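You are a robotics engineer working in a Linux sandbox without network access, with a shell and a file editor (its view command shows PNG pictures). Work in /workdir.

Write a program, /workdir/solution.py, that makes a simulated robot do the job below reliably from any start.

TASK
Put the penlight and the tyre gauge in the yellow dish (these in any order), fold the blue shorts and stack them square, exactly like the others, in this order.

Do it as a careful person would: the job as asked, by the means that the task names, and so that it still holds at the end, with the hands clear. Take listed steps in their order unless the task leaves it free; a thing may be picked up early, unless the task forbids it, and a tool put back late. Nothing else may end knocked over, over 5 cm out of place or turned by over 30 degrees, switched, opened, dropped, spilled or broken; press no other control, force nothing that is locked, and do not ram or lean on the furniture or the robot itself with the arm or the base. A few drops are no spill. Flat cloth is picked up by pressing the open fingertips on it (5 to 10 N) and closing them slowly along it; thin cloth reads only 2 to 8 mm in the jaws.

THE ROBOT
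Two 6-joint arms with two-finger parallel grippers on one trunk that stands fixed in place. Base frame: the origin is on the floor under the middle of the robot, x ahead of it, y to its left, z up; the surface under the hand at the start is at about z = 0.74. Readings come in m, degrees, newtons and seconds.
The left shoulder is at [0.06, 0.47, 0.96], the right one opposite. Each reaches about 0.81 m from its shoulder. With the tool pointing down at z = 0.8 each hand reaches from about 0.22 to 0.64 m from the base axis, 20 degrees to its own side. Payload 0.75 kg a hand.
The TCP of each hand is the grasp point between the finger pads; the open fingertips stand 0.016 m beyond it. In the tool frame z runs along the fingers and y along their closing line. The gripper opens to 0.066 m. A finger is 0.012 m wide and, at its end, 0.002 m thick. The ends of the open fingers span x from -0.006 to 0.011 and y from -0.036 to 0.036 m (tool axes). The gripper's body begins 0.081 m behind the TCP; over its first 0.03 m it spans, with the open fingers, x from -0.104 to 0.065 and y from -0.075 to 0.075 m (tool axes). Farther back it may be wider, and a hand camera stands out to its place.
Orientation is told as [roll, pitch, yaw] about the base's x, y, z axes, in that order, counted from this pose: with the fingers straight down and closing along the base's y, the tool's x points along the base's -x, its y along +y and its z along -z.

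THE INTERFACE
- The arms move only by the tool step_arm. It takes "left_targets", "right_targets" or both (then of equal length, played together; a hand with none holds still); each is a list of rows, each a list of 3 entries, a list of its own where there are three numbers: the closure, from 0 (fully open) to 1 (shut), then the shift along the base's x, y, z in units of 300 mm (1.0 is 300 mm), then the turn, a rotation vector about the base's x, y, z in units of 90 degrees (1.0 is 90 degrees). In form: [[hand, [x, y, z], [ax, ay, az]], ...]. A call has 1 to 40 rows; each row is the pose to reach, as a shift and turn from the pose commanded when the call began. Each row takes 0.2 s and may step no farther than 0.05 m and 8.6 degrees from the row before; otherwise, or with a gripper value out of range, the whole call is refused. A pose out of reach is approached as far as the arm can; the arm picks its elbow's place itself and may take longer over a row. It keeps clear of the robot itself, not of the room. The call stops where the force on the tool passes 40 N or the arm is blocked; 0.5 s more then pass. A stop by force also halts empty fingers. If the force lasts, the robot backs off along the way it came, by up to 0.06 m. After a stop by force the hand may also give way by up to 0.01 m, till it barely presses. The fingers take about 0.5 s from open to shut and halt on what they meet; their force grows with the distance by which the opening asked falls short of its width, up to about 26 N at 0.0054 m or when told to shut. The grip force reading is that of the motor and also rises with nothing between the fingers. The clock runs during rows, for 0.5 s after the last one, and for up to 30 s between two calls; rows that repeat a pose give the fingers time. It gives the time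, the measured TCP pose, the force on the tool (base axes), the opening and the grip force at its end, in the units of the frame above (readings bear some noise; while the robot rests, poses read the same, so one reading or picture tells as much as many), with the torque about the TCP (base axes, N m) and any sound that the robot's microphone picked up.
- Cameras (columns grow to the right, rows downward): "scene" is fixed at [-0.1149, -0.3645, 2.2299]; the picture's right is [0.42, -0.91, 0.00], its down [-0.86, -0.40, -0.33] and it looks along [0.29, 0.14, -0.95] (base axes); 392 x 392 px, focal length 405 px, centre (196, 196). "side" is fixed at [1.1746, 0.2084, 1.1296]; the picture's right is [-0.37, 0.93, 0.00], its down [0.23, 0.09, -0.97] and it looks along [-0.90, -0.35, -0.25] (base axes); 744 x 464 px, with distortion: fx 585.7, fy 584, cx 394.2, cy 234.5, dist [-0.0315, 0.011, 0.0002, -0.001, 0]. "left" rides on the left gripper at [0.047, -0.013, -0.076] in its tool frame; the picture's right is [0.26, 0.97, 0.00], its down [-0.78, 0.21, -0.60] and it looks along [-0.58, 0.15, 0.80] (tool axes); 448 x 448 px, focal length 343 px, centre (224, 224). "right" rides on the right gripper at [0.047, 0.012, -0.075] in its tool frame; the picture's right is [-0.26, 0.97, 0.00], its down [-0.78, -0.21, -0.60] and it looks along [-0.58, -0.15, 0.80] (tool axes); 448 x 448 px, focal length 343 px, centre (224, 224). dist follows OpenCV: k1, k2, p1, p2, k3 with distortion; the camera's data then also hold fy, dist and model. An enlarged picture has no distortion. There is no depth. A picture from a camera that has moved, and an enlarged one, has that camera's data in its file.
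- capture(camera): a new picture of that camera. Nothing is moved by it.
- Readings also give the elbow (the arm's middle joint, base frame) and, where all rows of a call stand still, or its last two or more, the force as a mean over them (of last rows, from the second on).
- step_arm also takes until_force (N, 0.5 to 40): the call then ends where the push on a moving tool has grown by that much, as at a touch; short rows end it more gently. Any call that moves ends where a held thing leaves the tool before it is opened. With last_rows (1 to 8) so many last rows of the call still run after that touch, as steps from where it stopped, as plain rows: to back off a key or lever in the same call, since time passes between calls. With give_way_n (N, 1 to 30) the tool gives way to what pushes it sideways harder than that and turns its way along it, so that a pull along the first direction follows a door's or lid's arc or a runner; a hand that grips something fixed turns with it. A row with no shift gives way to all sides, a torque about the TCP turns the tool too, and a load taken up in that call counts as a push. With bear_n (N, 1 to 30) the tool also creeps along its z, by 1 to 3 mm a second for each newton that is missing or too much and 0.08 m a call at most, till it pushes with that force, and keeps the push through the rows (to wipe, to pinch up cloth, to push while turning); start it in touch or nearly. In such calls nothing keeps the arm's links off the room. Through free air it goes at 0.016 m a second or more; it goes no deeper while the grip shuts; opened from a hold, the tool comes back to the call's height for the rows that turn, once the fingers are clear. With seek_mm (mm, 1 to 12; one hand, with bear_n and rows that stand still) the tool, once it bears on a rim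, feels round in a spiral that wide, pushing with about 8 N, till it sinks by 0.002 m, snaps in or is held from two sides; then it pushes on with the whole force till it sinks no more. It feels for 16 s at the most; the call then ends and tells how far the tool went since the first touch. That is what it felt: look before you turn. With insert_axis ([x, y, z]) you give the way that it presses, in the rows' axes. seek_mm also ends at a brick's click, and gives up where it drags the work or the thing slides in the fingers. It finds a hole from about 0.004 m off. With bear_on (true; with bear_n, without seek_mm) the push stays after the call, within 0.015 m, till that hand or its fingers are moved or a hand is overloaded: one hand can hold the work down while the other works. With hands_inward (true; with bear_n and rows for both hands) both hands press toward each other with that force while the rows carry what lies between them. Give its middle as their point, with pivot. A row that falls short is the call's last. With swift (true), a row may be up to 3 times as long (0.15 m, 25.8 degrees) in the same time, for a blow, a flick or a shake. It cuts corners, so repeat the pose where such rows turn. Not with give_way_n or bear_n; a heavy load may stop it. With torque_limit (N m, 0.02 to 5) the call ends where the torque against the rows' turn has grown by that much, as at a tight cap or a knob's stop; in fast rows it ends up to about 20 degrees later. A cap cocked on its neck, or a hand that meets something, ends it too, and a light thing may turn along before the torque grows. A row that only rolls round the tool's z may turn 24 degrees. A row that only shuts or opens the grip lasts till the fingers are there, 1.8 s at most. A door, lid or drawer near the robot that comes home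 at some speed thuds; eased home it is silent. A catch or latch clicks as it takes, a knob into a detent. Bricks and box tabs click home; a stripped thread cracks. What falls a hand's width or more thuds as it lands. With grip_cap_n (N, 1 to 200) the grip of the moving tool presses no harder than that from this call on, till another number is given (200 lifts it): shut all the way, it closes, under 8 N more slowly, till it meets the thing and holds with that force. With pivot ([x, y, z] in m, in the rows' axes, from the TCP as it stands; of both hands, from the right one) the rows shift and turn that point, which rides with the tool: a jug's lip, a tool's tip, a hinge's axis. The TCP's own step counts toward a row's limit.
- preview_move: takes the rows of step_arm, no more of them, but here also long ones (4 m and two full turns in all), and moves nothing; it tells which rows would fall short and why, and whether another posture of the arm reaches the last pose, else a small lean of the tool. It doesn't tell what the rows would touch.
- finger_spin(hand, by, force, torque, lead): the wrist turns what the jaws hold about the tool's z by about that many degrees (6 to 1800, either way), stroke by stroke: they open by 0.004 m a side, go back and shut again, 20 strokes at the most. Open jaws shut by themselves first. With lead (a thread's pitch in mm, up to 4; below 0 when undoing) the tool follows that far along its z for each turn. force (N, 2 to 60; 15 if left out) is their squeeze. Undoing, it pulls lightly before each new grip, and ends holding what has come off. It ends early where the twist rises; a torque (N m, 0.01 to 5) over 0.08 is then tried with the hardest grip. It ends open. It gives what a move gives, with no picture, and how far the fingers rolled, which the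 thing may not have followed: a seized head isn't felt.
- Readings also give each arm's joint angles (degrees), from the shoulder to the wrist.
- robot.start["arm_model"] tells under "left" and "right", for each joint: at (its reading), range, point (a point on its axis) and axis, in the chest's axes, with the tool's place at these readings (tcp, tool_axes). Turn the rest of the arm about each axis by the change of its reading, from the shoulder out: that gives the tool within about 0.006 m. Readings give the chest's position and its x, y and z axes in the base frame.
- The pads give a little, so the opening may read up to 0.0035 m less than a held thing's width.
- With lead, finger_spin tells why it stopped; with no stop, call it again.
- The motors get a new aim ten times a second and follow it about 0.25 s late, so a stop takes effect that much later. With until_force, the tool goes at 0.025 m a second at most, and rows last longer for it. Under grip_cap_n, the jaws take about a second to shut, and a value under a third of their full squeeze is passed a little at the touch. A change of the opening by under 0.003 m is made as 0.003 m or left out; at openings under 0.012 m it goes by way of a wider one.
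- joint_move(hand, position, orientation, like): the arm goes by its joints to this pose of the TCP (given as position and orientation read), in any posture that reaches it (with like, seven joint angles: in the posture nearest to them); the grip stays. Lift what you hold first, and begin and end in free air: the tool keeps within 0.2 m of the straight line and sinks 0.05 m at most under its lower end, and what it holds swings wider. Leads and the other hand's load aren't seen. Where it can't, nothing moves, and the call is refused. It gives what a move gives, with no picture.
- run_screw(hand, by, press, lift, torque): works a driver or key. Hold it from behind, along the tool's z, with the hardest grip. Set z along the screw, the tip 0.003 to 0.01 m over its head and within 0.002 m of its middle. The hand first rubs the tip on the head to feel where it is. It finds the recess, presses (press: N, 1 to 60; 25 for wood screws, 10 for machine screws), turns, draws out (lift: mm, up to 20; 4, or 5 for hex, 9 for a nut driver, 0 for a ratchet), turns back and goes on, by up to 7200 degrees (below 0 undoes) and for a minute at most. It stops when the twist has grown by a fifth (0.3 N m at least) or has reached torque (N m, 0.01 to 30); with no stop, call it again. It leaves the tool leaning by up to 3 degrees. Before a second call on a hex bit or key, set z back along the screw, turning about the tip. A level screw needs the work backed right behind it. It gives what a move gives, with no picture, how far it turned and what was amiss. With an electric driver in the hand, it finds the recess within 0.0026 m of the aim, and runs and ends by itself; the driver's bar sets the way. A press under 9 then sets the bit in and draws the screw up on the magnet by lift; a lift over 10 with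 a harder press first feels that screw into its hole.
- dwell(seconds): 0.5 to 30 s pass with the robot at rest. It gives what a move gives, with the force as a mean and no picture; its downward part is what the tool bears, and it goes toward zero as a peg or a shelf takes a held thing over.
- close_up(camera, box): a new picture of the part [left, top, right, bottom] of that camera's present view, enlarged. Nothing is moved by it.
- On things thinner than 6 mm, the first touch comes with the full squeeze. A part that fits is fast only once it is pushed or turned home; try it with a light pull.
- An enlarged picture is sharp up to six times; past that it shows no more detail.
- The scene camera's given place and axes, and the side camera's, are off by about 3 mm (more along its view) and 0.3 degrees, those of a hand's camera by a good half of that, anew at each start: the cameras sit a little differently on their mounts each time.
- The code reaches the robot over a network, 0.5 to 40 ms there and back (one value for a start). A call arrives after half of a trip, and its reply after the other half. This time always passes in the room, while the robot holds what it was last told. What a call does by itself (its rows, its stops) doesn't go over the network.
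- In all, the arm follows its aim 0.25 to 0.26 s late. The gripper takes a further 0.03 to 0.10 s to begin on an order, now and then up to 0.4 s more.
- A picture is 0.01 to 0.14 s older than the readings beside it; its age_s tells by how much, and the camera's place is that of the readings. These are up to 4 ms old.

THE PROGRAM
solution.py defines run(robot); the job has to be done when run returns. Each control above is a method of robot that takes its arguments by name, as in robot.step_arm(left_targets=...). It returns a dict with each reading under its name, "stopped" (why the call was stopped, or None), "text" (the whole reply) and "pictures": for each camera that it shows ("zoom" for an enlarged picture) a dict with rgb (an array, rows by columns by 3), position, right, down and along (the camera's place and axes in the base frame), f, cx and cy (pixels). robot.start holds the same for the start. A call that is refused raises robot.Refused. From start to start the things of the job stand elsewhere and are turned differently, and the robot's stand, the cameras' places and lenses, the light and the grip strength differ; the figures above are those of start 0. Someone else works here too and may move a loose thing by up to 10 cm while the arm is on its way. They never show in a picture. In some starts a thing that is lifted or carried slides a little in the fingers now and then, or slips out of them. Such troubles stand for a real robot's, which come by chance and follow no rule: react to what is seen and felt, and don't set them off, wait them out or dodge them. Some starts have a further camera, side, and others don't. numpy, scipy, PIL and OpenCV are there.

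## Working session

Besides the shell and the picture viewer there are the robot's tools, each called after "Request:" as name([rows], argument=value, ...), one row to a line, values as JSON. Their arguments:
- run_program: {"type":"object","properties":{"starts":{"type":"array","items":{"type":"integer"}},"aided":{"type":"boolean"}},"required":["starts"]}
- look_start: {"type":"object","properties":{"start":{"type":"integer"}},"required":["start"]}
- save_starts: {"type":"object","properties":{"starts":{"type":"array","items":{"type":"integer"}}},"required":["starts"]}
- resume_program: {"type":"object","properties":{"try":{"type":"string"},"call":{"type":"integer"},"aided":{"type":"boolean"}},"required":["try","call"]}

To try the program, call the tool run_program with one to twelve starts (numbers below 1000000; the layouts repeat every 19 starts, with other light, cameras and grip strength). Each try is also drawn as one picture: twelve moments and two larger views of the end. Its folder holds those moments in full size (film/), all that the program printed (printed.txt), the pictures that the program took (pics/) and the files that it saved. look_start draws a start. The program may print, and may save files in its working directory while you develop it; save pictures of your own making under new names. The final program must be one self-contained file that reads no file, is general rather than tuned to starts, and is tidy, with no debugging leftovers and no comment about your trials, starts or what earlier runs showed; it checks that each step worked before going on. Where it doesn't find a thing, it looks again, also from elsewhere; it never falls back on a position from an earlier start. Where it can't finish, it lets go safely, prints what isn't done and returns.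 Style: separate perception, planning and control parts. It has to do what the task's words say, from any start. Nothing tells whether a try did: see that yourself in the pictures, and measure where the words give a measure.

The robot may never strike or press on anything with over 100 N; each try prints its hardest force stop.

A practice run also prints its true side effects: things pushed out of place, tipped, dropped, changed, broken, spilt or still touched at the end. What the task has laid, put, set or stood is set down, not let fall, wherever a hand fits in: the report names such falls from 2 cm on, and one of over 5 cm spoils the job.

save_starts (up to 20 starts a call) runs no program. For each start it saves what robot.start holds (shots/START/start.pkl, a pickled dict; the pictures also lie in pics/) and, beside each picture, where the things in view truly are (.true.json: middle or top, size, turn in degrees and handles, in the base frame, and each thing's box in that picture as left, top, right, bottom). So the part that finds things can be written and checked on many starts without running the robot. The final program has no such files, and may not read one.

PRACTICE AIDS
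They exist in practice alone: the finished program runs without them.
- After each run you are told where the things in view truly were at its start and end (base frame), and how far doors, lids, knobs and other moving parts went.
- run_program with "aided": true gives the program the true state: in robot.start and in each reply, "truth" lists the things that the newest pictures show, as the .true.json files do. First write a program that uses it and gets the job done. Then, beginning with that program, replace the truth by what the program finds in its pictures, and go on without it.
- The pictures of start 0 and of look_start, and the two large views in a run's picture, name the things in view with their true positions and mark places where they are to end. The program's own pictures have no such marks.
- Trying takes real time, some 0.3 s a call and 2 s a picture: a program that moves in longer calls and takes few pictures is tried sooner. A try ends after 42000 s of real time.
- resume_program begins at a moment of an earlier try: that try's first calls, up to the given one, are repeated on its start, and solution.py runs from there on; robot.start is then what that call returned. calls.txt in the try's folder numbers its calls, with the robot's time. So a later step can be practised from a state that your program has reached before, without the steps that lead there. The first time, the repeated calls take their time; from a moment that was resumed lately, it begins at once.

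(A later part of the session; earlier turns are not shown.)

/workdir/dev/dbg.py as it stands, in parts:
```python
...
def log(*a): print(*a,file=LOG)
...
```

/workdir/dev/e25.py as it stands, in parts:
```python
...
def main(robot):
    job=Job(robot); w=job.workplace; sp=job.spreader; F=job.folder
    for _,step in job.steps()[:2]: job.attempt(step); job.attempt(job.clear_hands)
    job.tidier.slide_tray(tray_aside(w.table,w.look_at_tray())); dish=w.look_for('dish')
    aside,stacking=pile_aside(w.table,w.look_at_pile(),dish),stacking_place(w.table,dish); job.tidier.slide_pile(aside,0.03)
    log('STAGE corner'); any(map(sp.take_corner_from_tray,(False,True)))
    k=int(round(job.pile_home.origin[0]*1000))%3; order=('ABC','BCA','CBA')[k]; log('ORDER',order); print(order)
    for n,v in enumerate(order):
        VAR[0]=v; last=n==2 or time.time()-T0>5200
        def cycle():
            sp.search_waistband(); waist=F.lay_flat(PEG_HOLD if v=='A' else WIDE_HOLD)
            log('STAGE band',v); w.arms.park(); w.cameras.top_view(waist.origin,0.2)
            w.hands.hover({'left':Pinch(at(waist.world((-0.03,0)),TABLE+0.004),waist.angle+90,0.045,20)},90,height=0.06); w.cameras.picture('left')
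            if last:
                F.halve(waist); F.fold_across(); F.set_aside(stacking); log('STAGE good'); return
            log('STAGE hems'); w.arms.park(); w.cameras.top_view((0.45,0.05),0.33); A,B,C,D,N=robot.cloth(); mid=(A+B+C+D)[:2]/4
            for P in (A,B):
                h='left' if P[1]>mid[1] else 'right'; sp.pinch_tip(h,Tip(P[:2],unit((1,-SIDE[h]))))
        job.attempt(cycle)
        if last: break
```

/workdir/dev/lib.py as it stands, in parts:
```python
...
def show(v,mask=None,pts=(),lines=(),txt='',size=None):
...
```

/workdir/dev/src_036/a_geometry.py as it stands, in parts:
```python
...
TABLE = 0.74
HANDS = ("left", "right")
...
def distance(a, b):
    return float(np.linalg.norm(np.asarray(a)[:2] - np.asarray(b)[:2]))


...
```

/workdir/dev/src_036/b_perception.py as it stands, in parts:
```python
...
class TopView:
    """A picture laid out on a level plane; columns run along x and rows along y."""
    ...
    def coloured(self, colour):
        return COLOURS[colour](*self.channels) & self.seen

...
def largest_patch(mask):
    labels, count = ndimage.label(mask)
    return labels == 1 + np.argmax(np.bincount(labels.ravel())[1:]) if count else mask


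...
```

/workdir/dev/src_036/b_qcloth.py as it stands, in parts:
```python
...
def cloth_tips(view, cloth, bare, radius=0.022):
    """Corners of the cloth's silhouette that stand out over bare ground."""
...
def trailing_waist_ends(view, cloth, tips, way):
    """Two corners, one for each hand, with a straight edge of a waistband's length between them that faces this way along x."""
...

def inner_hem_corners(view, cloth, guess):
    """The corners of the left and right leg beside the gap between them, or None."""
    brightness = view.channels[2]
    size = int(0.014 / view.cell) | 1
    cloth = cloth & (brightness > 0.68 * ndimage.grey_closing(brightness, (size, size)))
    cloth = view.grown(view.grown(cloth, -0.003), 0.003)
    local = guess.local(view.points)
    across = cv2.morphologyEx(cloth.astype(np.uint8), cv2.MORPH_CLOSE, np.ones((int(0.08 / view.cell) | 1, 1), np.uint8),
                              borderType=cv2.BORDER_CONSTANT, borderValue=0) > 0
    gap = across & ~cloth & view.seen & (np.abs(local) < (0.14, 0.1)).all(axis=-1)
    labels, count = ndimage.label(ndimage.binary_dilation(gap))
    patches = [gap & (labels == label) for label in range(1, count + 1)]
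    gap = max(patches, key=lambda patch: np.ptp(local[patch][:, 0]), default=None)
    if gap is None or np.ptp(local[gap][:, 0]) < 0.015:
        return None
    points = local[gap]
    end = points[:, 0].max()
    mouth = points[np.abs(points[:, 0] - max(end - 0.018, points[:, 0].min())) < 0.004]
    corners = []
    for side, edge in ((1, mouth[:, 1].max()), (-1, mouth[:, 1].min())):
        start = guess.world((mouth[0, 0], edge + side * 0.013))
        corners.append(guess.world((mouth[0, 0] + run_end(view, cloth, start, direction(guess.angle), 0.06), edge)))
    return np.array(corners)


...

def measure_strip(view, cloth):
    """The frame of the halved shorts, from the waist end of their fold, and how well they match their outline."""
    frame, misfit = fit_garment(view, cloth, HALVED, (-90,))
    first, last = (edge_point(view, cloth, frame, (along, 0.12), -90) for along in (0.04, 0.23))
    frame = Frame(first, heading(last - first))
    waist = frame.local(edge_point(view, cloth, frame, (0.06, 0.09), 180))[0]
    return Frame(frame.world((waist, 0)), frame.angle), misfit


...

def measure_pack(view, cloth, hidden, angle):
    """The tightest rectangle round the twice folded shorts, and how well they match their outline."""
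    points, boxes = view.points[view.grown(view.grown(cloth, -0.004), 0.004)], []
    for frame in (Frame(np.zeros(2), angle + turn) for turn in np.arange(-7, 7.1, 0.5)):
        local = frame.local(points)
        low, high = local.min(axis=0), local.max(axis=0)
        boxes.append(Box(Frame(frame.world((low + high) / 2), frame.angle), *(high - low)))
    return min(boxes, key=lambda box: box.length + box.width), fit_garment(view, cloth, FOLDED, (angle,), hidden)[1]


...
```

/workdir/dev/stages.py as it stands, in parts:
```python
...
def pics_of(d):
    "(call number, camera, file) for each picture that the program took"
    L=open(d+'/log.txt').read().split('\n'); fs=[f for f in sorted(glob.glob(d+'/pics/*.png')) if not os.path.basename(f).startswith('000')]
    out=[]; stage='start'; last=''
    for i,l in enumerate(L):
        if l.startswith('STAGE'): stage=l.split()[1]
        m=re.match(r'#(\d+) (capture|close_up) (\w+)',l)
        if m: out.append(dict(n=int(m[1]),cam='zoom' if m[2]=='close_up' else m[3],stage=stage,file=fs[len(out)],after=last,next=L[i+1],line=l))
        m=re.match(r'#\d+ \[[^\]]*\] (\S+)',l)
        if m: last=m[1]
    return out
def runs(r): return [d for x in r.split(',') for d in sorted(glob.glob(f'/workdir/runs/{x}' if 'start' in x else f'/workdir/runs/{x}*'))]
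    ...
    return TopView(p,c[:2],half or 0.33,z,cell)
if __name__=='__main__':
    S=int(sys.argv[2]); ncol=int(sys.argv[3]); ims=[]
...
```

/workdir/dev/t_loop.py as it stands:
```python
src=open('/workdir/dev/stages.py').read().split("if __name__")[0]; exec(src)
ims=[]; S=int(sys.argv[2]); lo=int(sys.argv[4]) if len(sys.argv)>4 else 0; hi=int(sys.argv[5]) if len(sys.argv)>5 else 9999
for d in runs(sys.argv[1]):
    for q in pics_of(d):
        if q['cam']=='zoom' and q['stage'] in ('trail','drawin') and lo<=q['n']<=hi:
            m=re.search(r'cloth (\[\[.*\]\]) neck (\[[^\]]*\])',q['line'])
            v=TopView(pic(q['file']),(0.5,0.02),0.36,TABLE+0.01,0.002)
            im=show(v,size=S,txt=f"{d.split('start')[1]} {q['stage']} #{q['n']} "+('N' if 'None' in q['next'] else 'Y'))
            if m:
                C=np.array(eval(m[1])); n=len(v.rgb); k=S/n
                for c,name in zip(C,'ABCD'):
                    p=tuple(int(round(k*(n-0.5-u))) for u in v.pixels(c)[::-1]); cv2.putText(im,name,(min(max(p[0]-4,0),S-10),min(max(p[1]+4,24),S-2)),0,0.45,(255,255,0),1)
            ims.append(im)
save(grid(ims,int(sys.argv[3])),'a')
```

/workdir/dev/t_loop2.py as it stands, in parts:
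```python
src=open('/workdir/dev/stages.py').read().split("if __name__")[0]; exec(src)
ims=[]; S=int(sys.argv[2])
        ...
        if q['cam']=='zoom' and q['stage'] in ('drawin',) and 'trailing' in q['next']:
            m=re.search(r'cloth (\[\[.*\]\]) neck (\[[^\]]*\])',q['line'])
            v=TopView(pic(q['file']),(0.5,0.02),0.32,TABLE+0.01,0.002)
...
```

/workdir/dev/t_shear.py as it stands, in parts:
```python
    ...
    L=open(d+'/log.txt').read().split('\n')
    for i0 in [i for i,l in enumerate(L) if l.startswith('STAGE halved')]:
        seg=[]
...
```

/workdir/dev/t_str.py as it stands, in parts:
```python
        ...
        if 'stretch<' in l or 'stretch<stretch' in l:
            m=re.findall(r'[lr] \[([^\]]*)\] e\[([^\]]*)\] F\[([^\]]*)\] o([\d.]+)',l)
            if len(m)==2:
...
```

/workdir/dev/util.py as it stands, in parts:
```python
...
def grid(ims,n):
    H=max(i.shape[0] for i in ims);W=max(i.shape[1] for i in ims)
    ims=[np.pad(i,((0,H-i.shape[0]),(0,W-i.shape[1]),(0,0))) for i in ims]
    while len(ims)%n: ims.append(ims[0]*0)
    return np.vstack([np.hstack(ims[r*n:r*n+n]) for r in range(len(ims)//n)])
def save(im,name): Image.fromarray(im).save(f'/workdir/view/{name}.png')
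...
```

View /workdir/runs/036_start217/film.png

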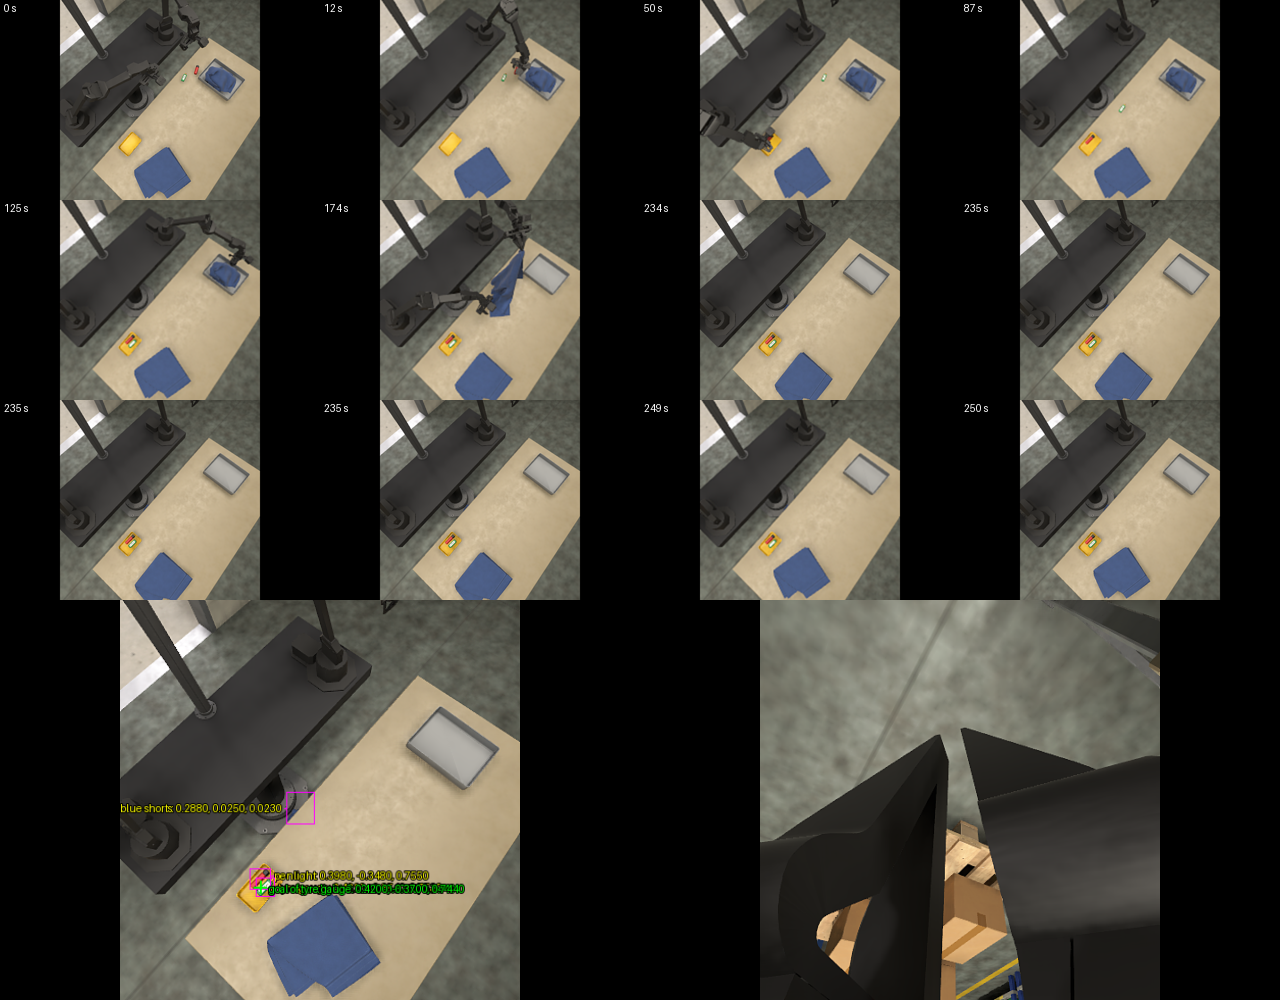

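```bash
cd /workdir && cat > dev/lg.sh <<'E'
#!/bin/bash
# lg.sh RUN_startS from to [width]
awk -v a=$2 -v b=$3 '/^#[0-9]+/{n=substr($1,2)+0} n>=a&&n<=b' /workdir/runs/$1/log.txt | sed -E 's/\[[0-9.]+ rt[0-9]+\] //; s/([ \[-])0\./\1./g; s/ +/ /g; s/([oF])0\./\1./g' | cut -c1-${4:-200} | head -120
E
cat > dev/t_att.py <<'E'
# t_att.py RUNS : every folding attempt: flat, strip, pack, stack with numbers
src=open('/workdir/dev/stages.py').read().split("if __name__")[0]; exec(src)
ims=[]; S=int(sys.argv[2])
for d in runs(sys.argv[1]):
    L=open(d+'/log.txt').read().split('\n'); P=pics_of(d); row=None
    rows=[]
    for q in P:
        if q['cam']!='zoom': continue
        if q['stage']=='flat' and 'inner_hem' in q['next']: rows.append([q,None,None])
        if q['stage']=='halved' and 'measure_strip' in q['next']: rows[-1][1]=q
        if q['stage']=='packed' and 'measure_pack' in q['next'] and rows[-1][2] is None: rows[-1][2]=q
    for r in rows:
        i0=L.index(r[0]['line']); seg=[]
        for l in L[i0+1:]:
            if l.startswith('STAGE corner') or l.startswith('STAGE halved'): break
            seg.append(l)
        m=re.search(r'cloth (\[\[.*\]\]) neck (\[[^\]]*\])',r[0]['line']); C=np.array(eval(m[1])); nk=np.array(eval(m[2]))
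        pin=[re.search(r'l \[ *([-\d.]+) +([-\d.]+)',l).groups()+(re.search(r' o([\d.]+)',l)[1],) for l in seg if 'pinch<take_waist_middle' in l]
        hem=[re.search(r'r \[ *([-\d.]+) +([-\d.]+)',l).groups()+(re.search(r' o([\d.]+)',l)[1],) for l in seg if 'pinch<take_hems' in l]
        sp=[l.split()[-1] for l in seg if '= span 0.45' in l]
        print(d[-3:],r[0]['n'],'neck',nk[:2],'CDx',C[2:,0],'hems',r[0]['next'].split('corners')[1].strip(),'W',[(p[0],p[2]) for p in pin],'H',hem,'gaps',sum('close_gap<' in l and ' o0.0' in l for l in seg)//3,'span',sp,'|',r[1] and r[1]['next'][19:],'|',r[2] and r[2]['next'][38:])
        if r[1] is None: continue
        for q,c,h in zip(r,[(0.5,0.085),(0.42,0.01),(0.39,0.19)],[0.32,0.29,0.22]):
            ims.append(show(TopView(pic(q['file']),c,h,TABLE+0.01,0.0015),size=S,txt=f"{d[-3:]} #{q['n']}") if q else np.zeros((S,S,3),np.uint8))
save(grid(ims,6),'a')
E
python3 dev/t_att.py 036 300
```

```text
210 205 neck [0.694 0.066] CDx [0.699 0.695] hems [[0.278, 0.043], [0.272, 0.103]] W [('0.627', '0.0034')] H [('0.276', '0.063', '0.0031')] gaps 2 span ['0.387'] | (F([0.268 0.259] -93.5), 0.004) |  12.0) 0.256x0.298), 0.012)
211 208 neck [0.682 0.075] CDx [0.695 0.685] hems [[0.418, 0.049], [0.42, 0.111]] W [('0.626', '0.0032')] H [] gaps 1 span [] | None | None
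211 315 neck [0.688 0.08 ] CDx [0.694 0.687] hems [[0.414, 0.055], [0.402, 0.129]] W [('0.623', '0.0037')] H [] gaps 2 span [] | None | None
211 519 neck [0.692 0.085] CDx [0.702 0.687] hems [[0.398, 0.061], [0.408, 0.133]] W [('0.626', '0.0031'), ('0.618', '0.0037')] H [('0.421', '0.108', '0.0024')] gaps 2 span [] | None | None
211 741 neck [0.681 0.08 ] CDx [0.693 0.688] hems [[0.424, 0.069], [0.418, 0.091]] W [('0.625', '0.0071')] H [('0.456', '0.079', '0.0031')] gaps 0 span [] | None | None
212 209 neck [0.677 0.083] CDx [0.69  0.686] hems [[0.27, 0.037], [0.264, 0.115]] W [('0.632', '0.0043')] H [('0.273', '0.093', '0.0018'), ('0.275', '0.094', '0.007')] gaps 3 span ['0.407'] | (F([0.274 0.247] -100.9), 0.004) |  6.5) 0.281x0.283), 0.007)
212 381 neck [0.707 0.095] CDx [0.699 0.725] hems [[0.298, 0.051], [0.3, 0.123]] W [('0.625', '0.0057')] H [('0.316', '0.09', '0.0076')] gaps 2 span ['0.367'] | (F([0.308 0.263] -103.3), 0.011) | None
212 695 neck [0.697 0.095] CDx [0.706 0.697] hems [[0.27, 0.055], [0.274, 0.129]] W [('0.625', '0.0034')] H [('0.284', '0.101', '0.0'), ('0.28', '0.117', '0.0035')] gaps 3 span ['0.38'] | (F([0.271 0.242] -95.4), 0.005) | None
213 195 neck [0.689 0.082] CDx [0.695 0.687] hems [[0.378, 0.033], [0.384, 0.087]] W [('0.627', '0.0042')] H [('0.406', '0.048', '0.0038')] gaps 2 span ['0.423'] | (F([0.306 0.259] -95.5), 0.006) |  5.0) 0.265x0.349), 0.012)
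213 582 neck [0.693 0.096] CDx [0.684 0.699] hems [[0.382, 0.067], [0.376, 0.137]] W [('0.625', '0.0058')] H [('0.401', '0.104', '0.0029')] gaps 3 span [] | None | None
214 220 neck [0.62  0.085] CDx [0.666 0.655] hems [[0.326, 0.007], [0.292, 0.077]] W [('0.627', '0.0034')] H [('0.325', '0.045', '0.0031')] gaps 2 span ['0.353'] | (F([0.264 0.271] -90.7), 0.014) | None
216 229 neck [0.688 0.085] CDx [0.698 0.694] hems [[0.39, 0.059], [0.382, 0.113]] W [('0.628', '0.0034')] H [('0.394', '0.09', '0.0024'), ('0.392', '0.09', '0.0031')] gaps 3 span ['0.398'] | (F([0.31  0.217] -91.2), 0.016) | None
216 604 neck [0.702 0.097] CDx [0.7   0.707] hems [[0.382, 0.061], [0.368, 0.129]] W [('0.628', '0.0037')] H [('0.383', '0.115', '0.0024'), ('0.385', '0.137', '0.0037')] gaps 3 span ['0.368'] | (F([0.317 0.229] -97.4), 0.004) |  4.5) 0.280x0.310), 0.006)
218 213 neck [0.564 0.092] CDx [0.615 0.659] hems [[0.314, 0.031], [0.318, 0.075]] W [('0.629', '0.0022'), ('0.618', '0.0025'), ('0.6', '0.0022'), ('0.584', '0.004')] H [('0.336', '0.051', '0.0034')] gaps 1 span ['0.344'] | (F([0.256 0.245] -95.6), 0.007) |  9.5) 0.275x0.313), 0.012)
218 484 neck [0.7   0.089] CDx [0.704 0.706] hems [[0.286, 0.069], [0.298, 0.143]] W [('0.629', '0.0031'), ('0.615', '0.0031'), ('0.599', '0.0034')] H [('0.288', '0.128', '0.0025'), ('0.285', '0.129', '0.0034')] gaps 3 span ['0.35'] | (F([0.289 0.248] -105.5), 0.009) | None
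218 663 neck [0.705 0.087] CDx [0.701 0.715] hems [[0.29, 0.065], [0.302, 0.137]] W [('0.595', '0.0034')] H [('0.319', '0.117', '0.004')] gaps 2 span ['0.326'] | (F([0.304 0.27 ] -105.8), 0.008) |  12.0) 0.306x0.325), 0.018)
221 197 neck [0.696 0.087] CDx [0.698 0.693] hems [[0.292, 0.051], [0.29, 0.121]] W [('0.629', '0.0036')] H [('0.307', '0.093', '0.0036')] gaps 2 span ['0.384'] | (F([0.271 0.247] -98.1), 0.003) |  0.0) 0.276x0.318), 0.009)
222 247 neck [0.692 0.079] CDx [0.694 0.689] hems [[0.396, 0.053], [0.398, 0.093]] W [('0.624', '0.0039')] H [('0.424', '0.061', '0.0043')] gaps 1 span ['0.396'] | (F([0.344 0.239] -94.9), 0.005) |  12.0) 0.271x0.291), 0.010)
222 490 neck [0.706 0.089] CDx [0.699 0.705] hems [[0.418, 0.071], [0.408, 0.107]] W [('0.628', '0.0029'), ('0.618', '0.0053')] H [('0.444', '0.072', '0.0031')] gaps 1 span ['0.386'] | (F([0.348 0.233] -89.9), 0.012) | None
222 660 neck [0.695 0.092] CDx [0.706 0.694] hems [[0.42, 0.057], [0.426, 0.119]] W [('0.629', '0.0032'), ('0.623', '0.0038')] H [] gaps 1 span [] | None | None
227 204 neck [0.685 0.113] CDx [0.717 0.674] hems [[0.272, 0.055], [0.27, 0.131]] W [('0.628', '0.0041')] H [('0.28', '0.092', '0.0034')] gaps 2 span ['0.407'] | (F([0.266 0.255] -95.0), 0.003) |  4.0) 0.260x0.316), 0.009)
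```

View /workdir/view/a.png

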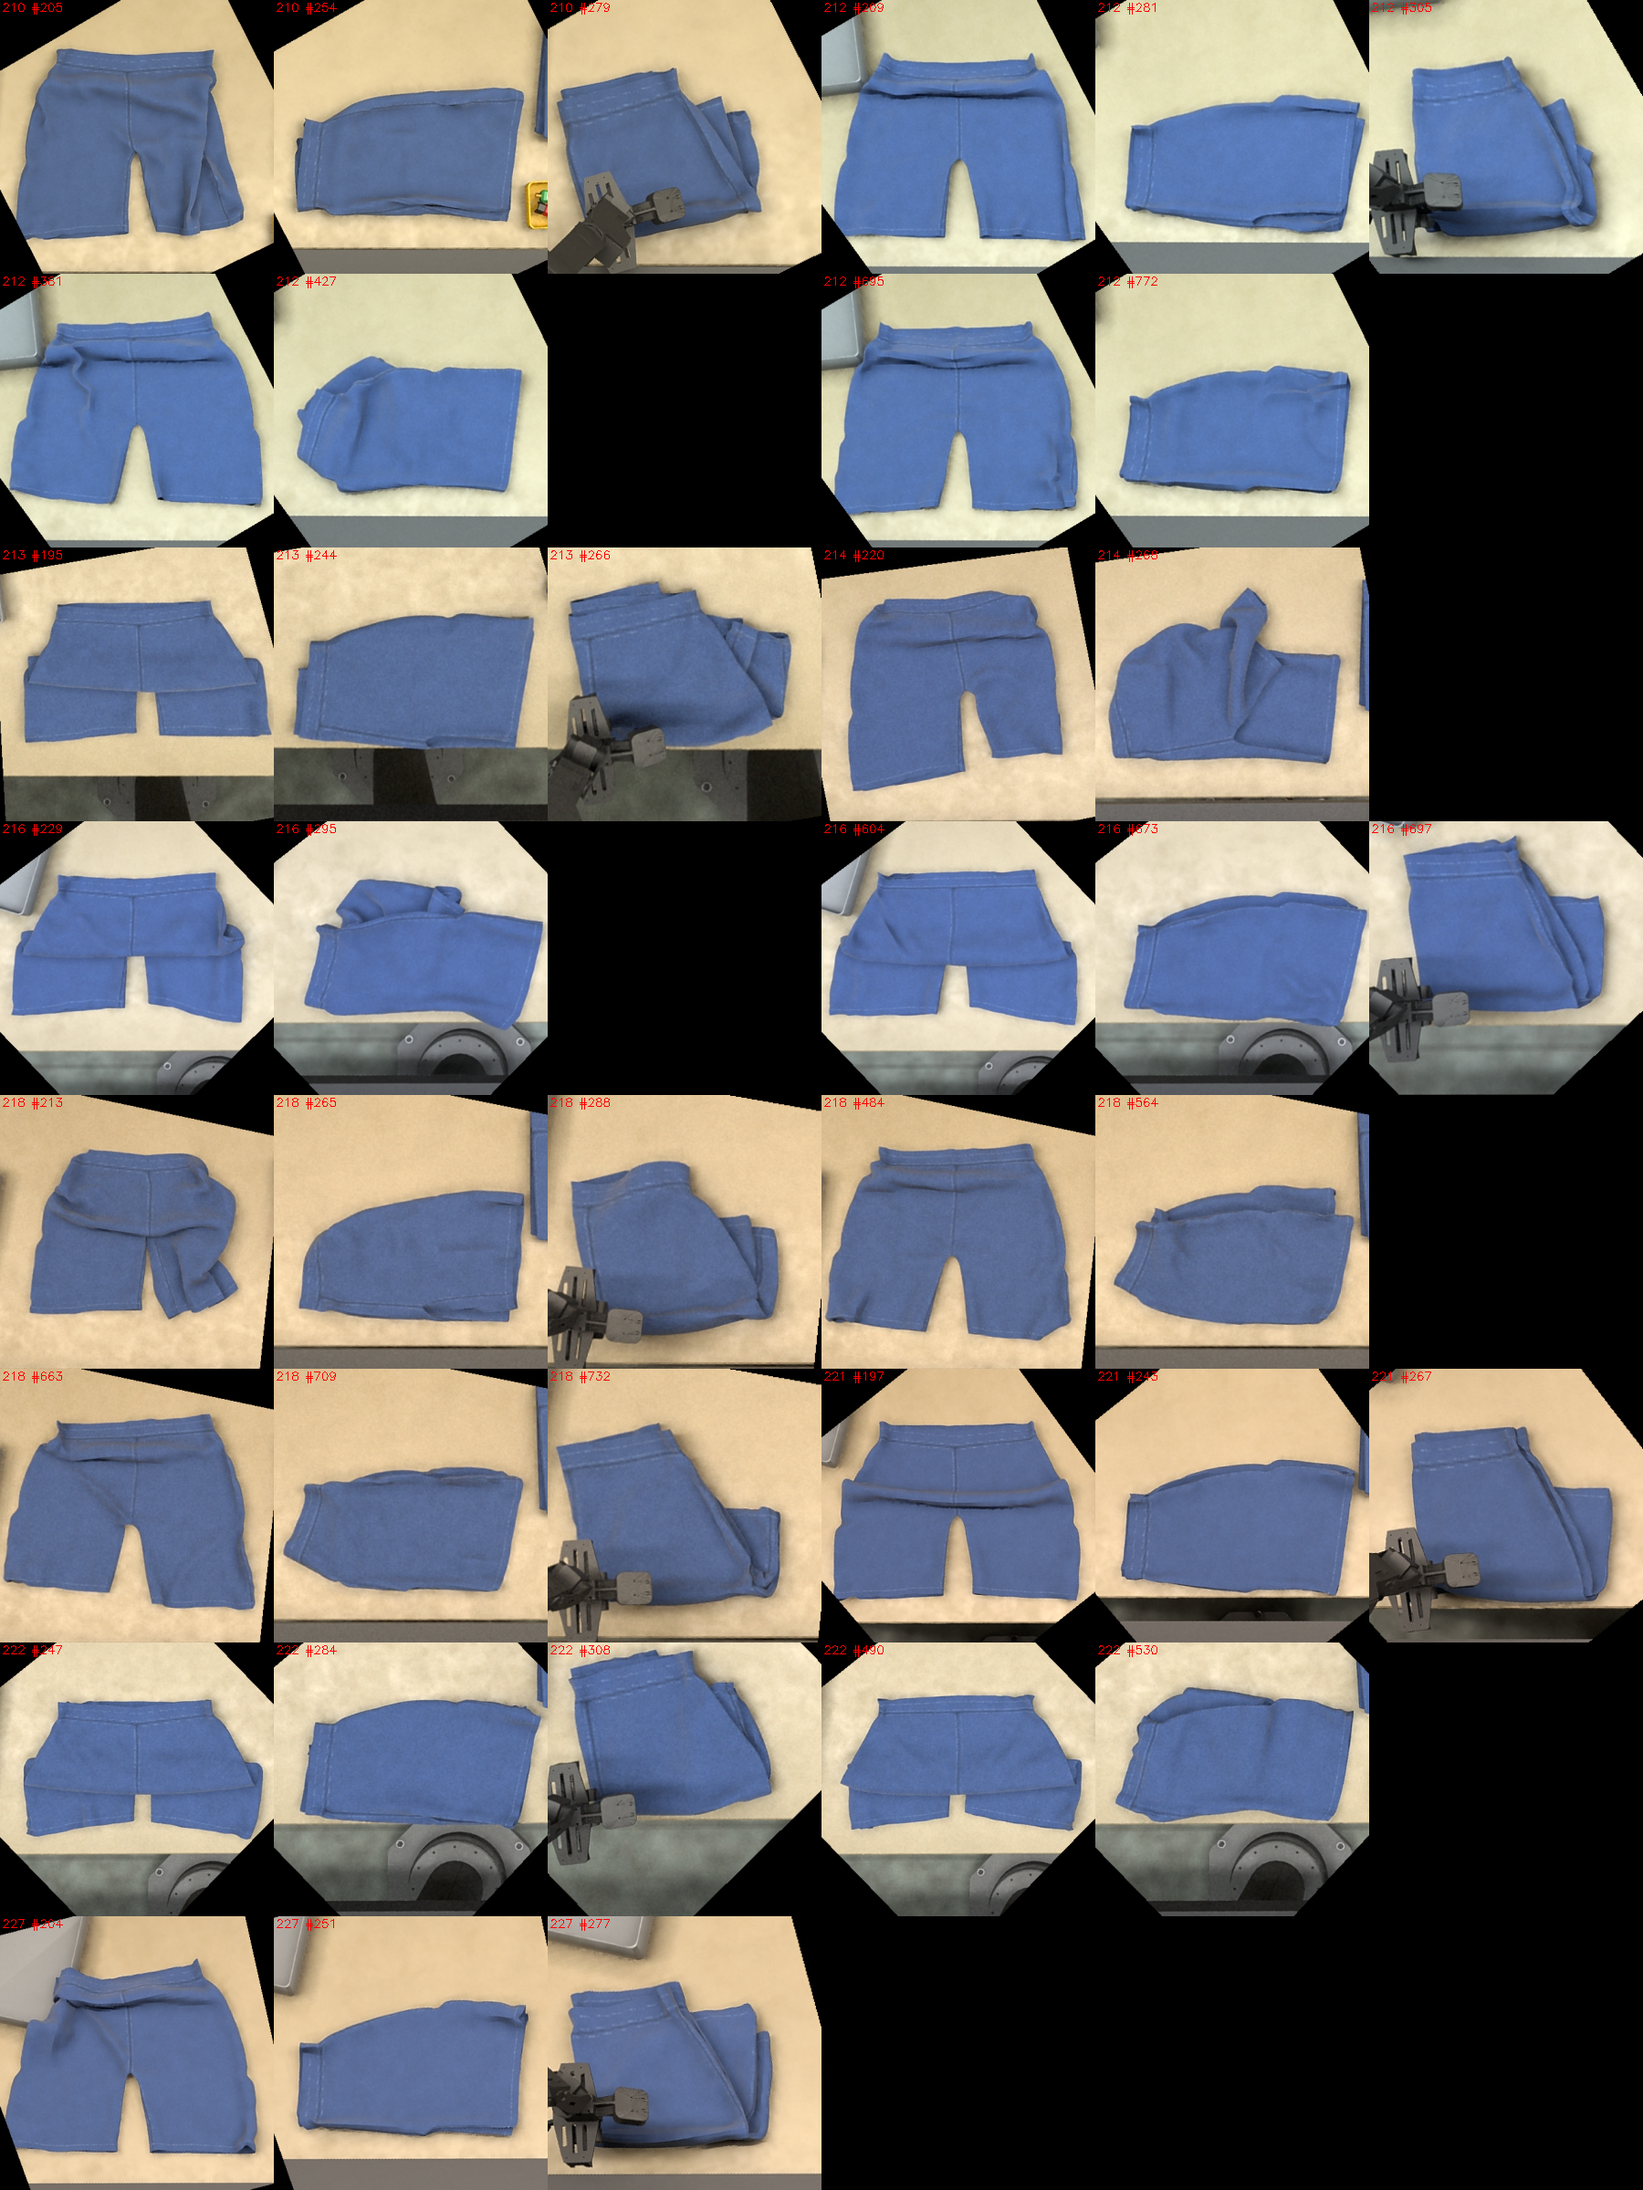

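```bash
cd /workdir && awk '/STAGE packed/{f=1} f&&/SETBACK/{print; exit} f' runs/036_start222/log.txt | grep -E "= |drag<|SETBACK|>>" | sed -E 's/\[[0-9.]+ rt[0-9]+\] //; s/([ \[-])0\./\1./g; s/ +/ /g' | cut -c1-170; grep -m1 stacking_place runs/036_start222/log.txt; echo; for s in 210 214 216 222; do echo $s; grep -E "pinch<take_hems|halve<fold|lay<halve" runs/036_start$s/log.txt | sed -E 's/\[[0-9.]+ rt[0-9]+\] //; s/([ \[-])0\./\1./g; s/ +/ /g; s/[lr] \[[^]]*\] e\[[^]]*\] F\[[^]]*\]//g' | cut -c1-100; done
```

```text
 = measure_pack (Box(F([.465 .211] 12.0) .271x0.291), .010)
 = pile F([ .573 -.263] .2)
 = find_thing dish Box(F([ .413 -.369] -90.0) .154x0.100)
 = plan_drag [array([ .708, -.297]), array([ .621, -.154]), array([ .453, -.011])]
#314 drag<slide_pile | r [ .464 -.021 .789] e[16 -8 21] F[ 3 -6 12] o0.0053 g0 y31 t27
#315 drag<slide_pile | r [ .448 -.011 .789] e[18 -5 21] F[ 7 -1 13] o0.0052 g0 y31 t27
 = pile F([ .303 -.055] 33.7)
 = plan_drag [array([ .352, -.064]), array([ .394, -.048]), array([ .356, -.032])]
#322 drag<slide_pile | r [ .369 -.039 .789] e[13 -8 17] F[ 8 1 12] o0.0055 g0 y53 t1
#323 drag<slide_pile | r [ .356 -.032 .789] e[14 -7 17] F[ 7 2 11] o0.0053 g0 y53 t1
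 = pile F([ .303 -.022] 27.0)
 = plan_drag [array([ .35 , -.037]), array([ .353, -.034]), array([ .356, -.032])]
#330 drag<slide_pile | r [ .353 -.034 .789] e[-3 -3 22] F[-6 -8 9] o0.0064 g1 y56 t2
#331 drag<slide_pile | r [ .355 -.031 .789] e[-4 -2 22] F[-6 -7 9] o0.0064 g0 y56 t2
 = pile F([ .306 -.017] 25.7)
 = plan_drag [array([ .352, -.033]), array([ .354, -.033]), array([ .356, -.032])]
#339 drag<slide_pile | r [ .354 -.031 .789] e[-1 -1 25] F[-2 -3 10] o0.0063 g0 y56 t1
#340 drag<slide_pile | r [ .354 -.031 .789] e[-2 1 25] F[-2 -2 10] o0.0064 g1 y56 t1
 = pile F([ .305 -.019] 26.2)
 = plan_drag [array([ .352, -.035]), array([ .354, -.033]), array([ .356, -.032])]
#347 drag<slide_pile | r [ .353 -.034 .789] e[-4 -3 19] F[-5 -6 9] o0.0064 g0 y56 t2
#348 drag<slide_pile | r [ .355 -.032 .789] e[-5 -2 19] F[-7 -8 9] o0.0064 g1 y56 t2
 = pile F([ .306 -.017] 25.7)
 = plan_drag [array([ .396, -.124]), array([ .386, -.127]), array([ .376, -.13 ])]
#355 drag<slide_pile | r [ .382 -.13 .788] e[ 5 -2 20] F[8 4 6] o0.006 g0 y46 t2
#356 drag<slide_pile | r [ .377 -.131 .788] e[ 6 -2 20] F[8 4 8] o0.0057 g0 y46 t2
 = pile F([ .283 -.027] 25.6)
SETBACK the pile does not slide to its place
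   = stacking_place F([ 0.314 -0.005] 12.0)

210
#245 pinch<take_hems |  o0.0031 g33 y2 t20
#246 halve<fold |  o0.0032 g33 y79 t3 |  o0.0029 g33 y91 t23
#249 lay<halve |  o0.0032 g33 y80 t64 |  o0.0027 g33 y92 t62
#250 lay<halve |  o0.0031 g33 y80 t1 |  o0.0027 g33 y91 t2
214
#259 pinch<take_hems |  o0.0031 g19 y-4 t20
#260 halve<fold |  o0.0034 g21 y79 t4 |  o0.0029 g19 y87 t23
#263 lay<halve |  o0.0034 g21 y82 t63 |  o0.0029 g20 y86 t63
#264 lay<halve |  o0.0031 g21 y81 t2 |  o0.003 g19 y85 t1
216
#263 pinch<take_hems |  o0.0024 g20 y25 t38
#285 pinch<take_hems |  o0.0031 g24 y21 t39
#286 halve<fold |  o0.0034 g27 y76 t3 |  o0.0031 g23 y110 t22
#290 lay<halve |  o0.0031 g27 y77 t68 |  o0.0031 g24 y111 t72
#291 lay<halve |  o0.0031 g27 y77 t1 |  o0.0031 g24 y110 t2
#644 pinch<take_hems |  o0.0024 g21 y35 t42
#664 pinch<take_hems |  o0.0037 g27 y30 t42
#665 halve<fold |  o0.0037 g27 y80 t3 |  o0.0037 g27 y120 t23
#668 lay<halve |  o0.0037 g27 y82 t68 |  o0.0037 g27 y120 t67
#669 lay<halve |  o0.0037 g28 y81 t1 |  o0.0037 g28 y119 t2
222
#274 pinch<take_hems |  o0.0043 g25 y16 t38
#275 halve<fold |  o0.0039 g32 y75 t2 |  o0.0041 g24 y104 t22
#279 lay<halve |  o0.0038 g32 y76 t68 |  o0.0041 g25 y105 t67
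#280 lay<halve |  o0.0041 g32 y76 t1 |  o0.0041 g25 y104 t2
#521 pinch<take_hems |  o0.0031 g32 y26 t39
#522 halve<fold |  o0.0029 g32 y80 t3 |  o0.0032 g32 y115 t23
#525 lay<halve |  o0.0028 g32 y82 t68 |  o0.0031 g32 y116 t68
#526 lay<halve |  o0.0028 g32 y81 t2 |  o0.0032 g32 y115 t2
```

```bash
cd /workdir && python3 - <<'E'
src=open('/workdir/dev/stages.py').read().split("if __name__")[0]; exec(src)
d='/workdir/runs/036_start222'; ims=[]
for q in pics_of(d):
    if q['stage']=='packed' and q['cam']=='zoom':
        ims.append(show(TopView(pic(q['file']),(0.55,-0.08),0.42,TABLE+0.02,0.002),size=330,txt=f"#{q['n']}"))
save(grid(ims,5),'a')
E
```

```text
(no output)
```

View /workdir/view/a.png

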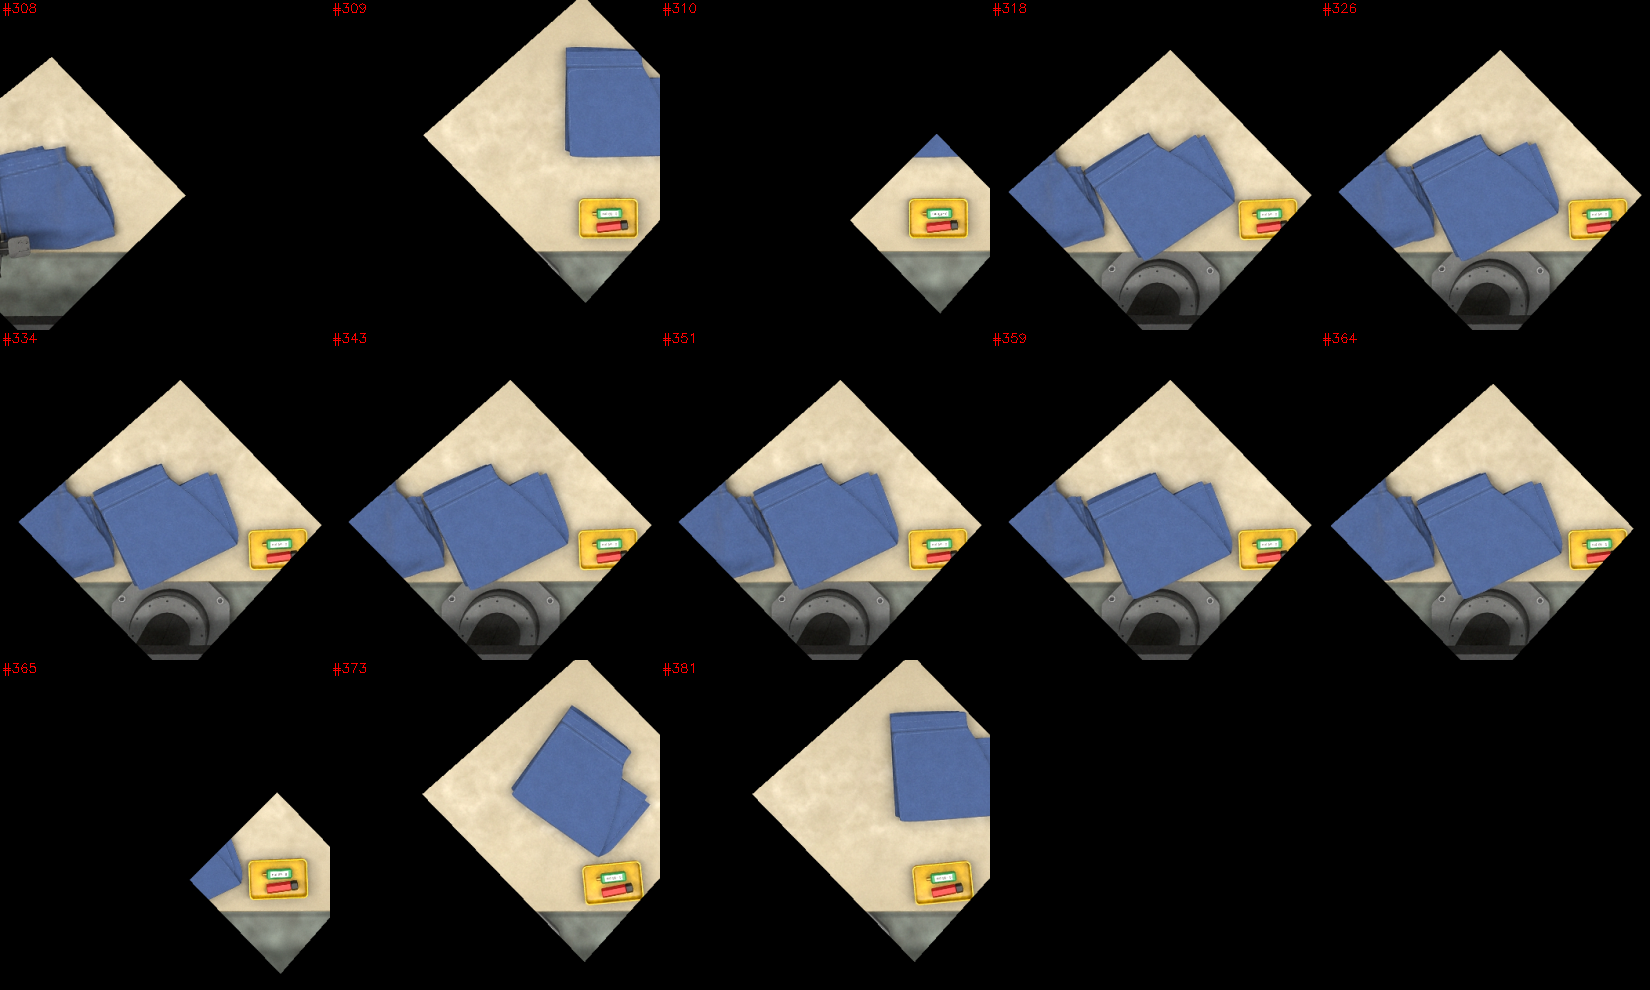

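```bash
cd /workdir; sed -n '/^def pinch_options/,/^def path_options/p' src/a_geometry.py; sed -n '/^def carry_options/,/^def [a-z_]*(/p' src/a_geometry.py; grep -n "^def " src/a_geometry.py
```

```text
def pinch_options(hand, point, line, freedom, later_turn=0.0, tilt=0.0, flips=(0.0, 180.0)):
    """Orientations with level fingertips on a point, closing within freedom of a line if they can, with their costs."""
    turns, flips, tilts = (grid.ravel() for grid in np.meshgrid(
        np.arange(-freedom - 20, freedom + 21, 5.0), flips, np.arange(-48, 49, 4.0)))
    yaws = line - 90 + turns + flips
    axes = tool_axes(yaws, tilts, yaws)
    tcp = np.asarray(point) - FINGERTIP * axes[..., 2]
    slack = np.min([posture(hand, tcp + rise * UP, axes).slack for rise in (-0.035, 0.07)], axis=0)
    cost = np.abs(turns) + 0.5 * np.abs(tilts - tilt) + 0.05 * np.abs(wrapped(yaws - bearing(hand, point)))
    rolled = [posture(hand, *rolled_about_tips(tcp - 0.02 * UP, axes, angle)).slack for angle in (-6, 6)]
    cost += 1.5 * np.clip(8 - slack, 0, None) + np.clip(2 - np.min(rolled, axis=0), 0, None)
    room = body_corners(tcp, axes)[..., 0].min(axis=-1) - PLATFORM_EDGE
    cost += 600 * np.clip(0.008 - room, 0, None) + 100 * (room < 0) + 80 * (np.abs(turns) > freedom)
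    usable = (slack > 1) & (lowest_body_height(tcp, axes) > point[2] + 0.012)
    usable &= np.abs(posture(hand, tcp, axes).roll - later_turn) < 165
    return axes[usable], cost[usable]


def path_options(hand, points, way=None):
def carry_options(hand, position, yaw, lean=(0.0, 0.0), before=None):
    """Orientations that reach a position in free air, with their costs."""
    turns = np.repeat([0.0, -15, 15, -35, 35], len(LEANS))
    leans = np.tile(LEANS, (5, 1))
    axes = tool_axes(yaw + turns, leans[:, 0], leans[:, 1])
    wanted = tool_axes(yaw, *lean)
    cost = angle_between(axes, wanted) + 0.5 * np.abs(turns)
    slack = posture(hand, position, axes).slack
    cost += 2.0 * np.clip(7 - slack, 0, None)
    if before is not None:
        cost += 0.25 * angle_between(axes, before.axes)
        on_the_way = [posture(hand, *blend(before, Goal(position, axes), share)[:2]).slack for share in SHARES]
        cost += 1.5 * np.clip(4 - np.min(on_the_way, axis=0), 0, 20)
    usable = (slack > 1) & (lowest_body_height(position, axes) > TABLE + 0.012)
    return axes[usable], cost[usable]


def body_corners(position, axes):
39:def unit(vector):
44:def heading(vector):
48:def direction(angle):
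52:def left_of(vector):
56:def wrapped(angle, period=360.0):
60:def distance(a, b):
64:def at(point, z):
68:def bearing(hand, point):
88:def frame_between(points):
94:def along_outline(corners, spacing=0.006):
100:def rectangle(length, width):
104:def tool_axes(yaw, tilt=0.0, towards=0.0):
113:def yaw_of(axes):
119:def tilt_of(axes):
124:def hinge_of(axes):
130:def rolled_about_tips(position, axes, angle):
136:def angle_between(axes, other):
156:def posture(hand, position, axes):
179:def arm_balls(hand, position, axes):
186:def clearance(left_position, left_axes, right_position, right_axes):
198:def blend(start, end, share):
205:def carry_options(hand, position, yaw, lean=(0.0, 0.0), before=None):
222:def body_corners(position, axes):
227:def lowest_body_height(position, axes):
231:def pinch_options(hand, point, line, freedom, later_turn=0.0, tilt=0.0, flips=(0.0, 180.0)):
249:def path_options(hand, points, way=None):
266:def choose_orientations(positions, options, gap=0.02):
283:def arc(hand, start, end, bulge=0.0):
291:def poses_along(hand, start, goal, points, height):
310:def free_ways(starts, goals):
```

```bash
cd /workdir && cat > dev/t_sharp.py <<'E'
src=open('/workdir/dev/stages.py').read().split("if __name__")[0]; exec(src)
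for d in runs(sys.argv[1]):
    out=[]
    for q in pics_of(d):
        if q['cam']=='zoom' and q['stage'] in ('drawin','trail') and 'trailing' in q['next']:
            m=re.search(r'cloth (\[\[.*\]\]) neck (\[[^\]]*\])',q['line']); C=np.array(eval(m[1])); way=1 if q['stage']=='drawin' else -1
            v=TopView(pic(q['file']),(0.5,0.02),0.33,TABLE+0.01,0.0015); cloth=largest_patch(v.coloured('blue')&(v.points[...,1]>-0.255))
            tips=[t for t in cloth_tips(v,cloth,v.seen) if way*(t.point[0]-0.52)>-0.05 and abs(t.point[1])<0.3]
            e=trailing_waist_ends(v,cloth,tips,way)
            if e is None:
                if way==1: out.append(f"{q['n']}i:None")
                continue
            sh=[next(t.sharpness for t in tips if t.point is e[h]) for h in HANDS]
            err=[min(distance(e[h],c) for c in C[2:]) for h in HANDS]
            out.append(f"{q['n']}{'i' if way==1 else 'o'}:{sh[0]:.2f}/{sh[1]:.2f} e{1000*max(err):.0f}")
    print(d[-3:],' | '.join(out))
E
python3 dev/t_sharp.py 036
```

```text
209 
210 174o:0.68/0.68 e14 | 180i:0.67/0.70 e16
211 178o:0.68/0.67 e9 | 184i:0.65/0.67 e12 | 285o:0.60/0.70 e8 | 291i:0.69/0.71 e13 | 489o:0.67/0.61 e37 | 495i:0.69/0.69 e13 | 711o:0.57/0.56 e63 | 717i:0.66/0.71 e13
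212 179o:0.66/0.61 e52 | 185i:0.76/0.69 e12 | 351o:0.57/0.58 e59 | 357i:0.68/0.63 e11 | 516o:0.71/0.69 e5 | 522i:0.57/0.64 e55 | 665o:0.65/0.68 e6 | 671i:0.73/0.67 e4
213 165o:0.66/0.67 e6 | 171i:0.66/0.66 e8 | 330o:0.58/0.57 e64 | 336i:0.68/0.67 e5 | 387o:0.70/0.65 e9 | 393i:0.66/0.68 e7 | 449o:0.70/0.67 e6 | 455i:None | 497o:0.70/0.66 e21 | 503i:0.70/0.67 e7 | 552o:0.71/0.70 e5 | 558i:0.68/0.67 e6 | 698o:0.69/0.67 e8
214 185o:0.66/0.67 e10 | 191i:0.62/0.55 e44
216 198o:0.68/0.67 e7 | 204i:0.69/0.66 e7 | 519o:0.74/0.67 e9 | 525i:None | 572o:0.75/0.66 e8 | 578i:0.70/0.68 e9
217 176o:0.66/0.69 e9
218 185o:0.67/0.68 e7 | 191i:0.58/0.73 e98 | 453o:0.68/0.64 e4 | 459i:0.73/0.62 e13 | 632o:0.74/0.62 e3 | 638i:0.78/0.64 e8
221 167o:0.66/0.66 e11 | 173i:0.71/0.68 e10
222 213o:0.68/0.63 e38 | 219i:0.72/0.64 e17 | 456o:0.70/0.69 e7 | 462i:0.72/0.68 e16 | 630o:0.71/0.71 e10 | 636i:0.72/0.72 e13
227 174o:0.69/0.69 e13 | 180i:0.72/0.68 e12
```

```bash
cd /workdir && python3 dev/t_loop.py 036_start211,036_start212,036_start222 225 8 300
```

```text
(no output)
```

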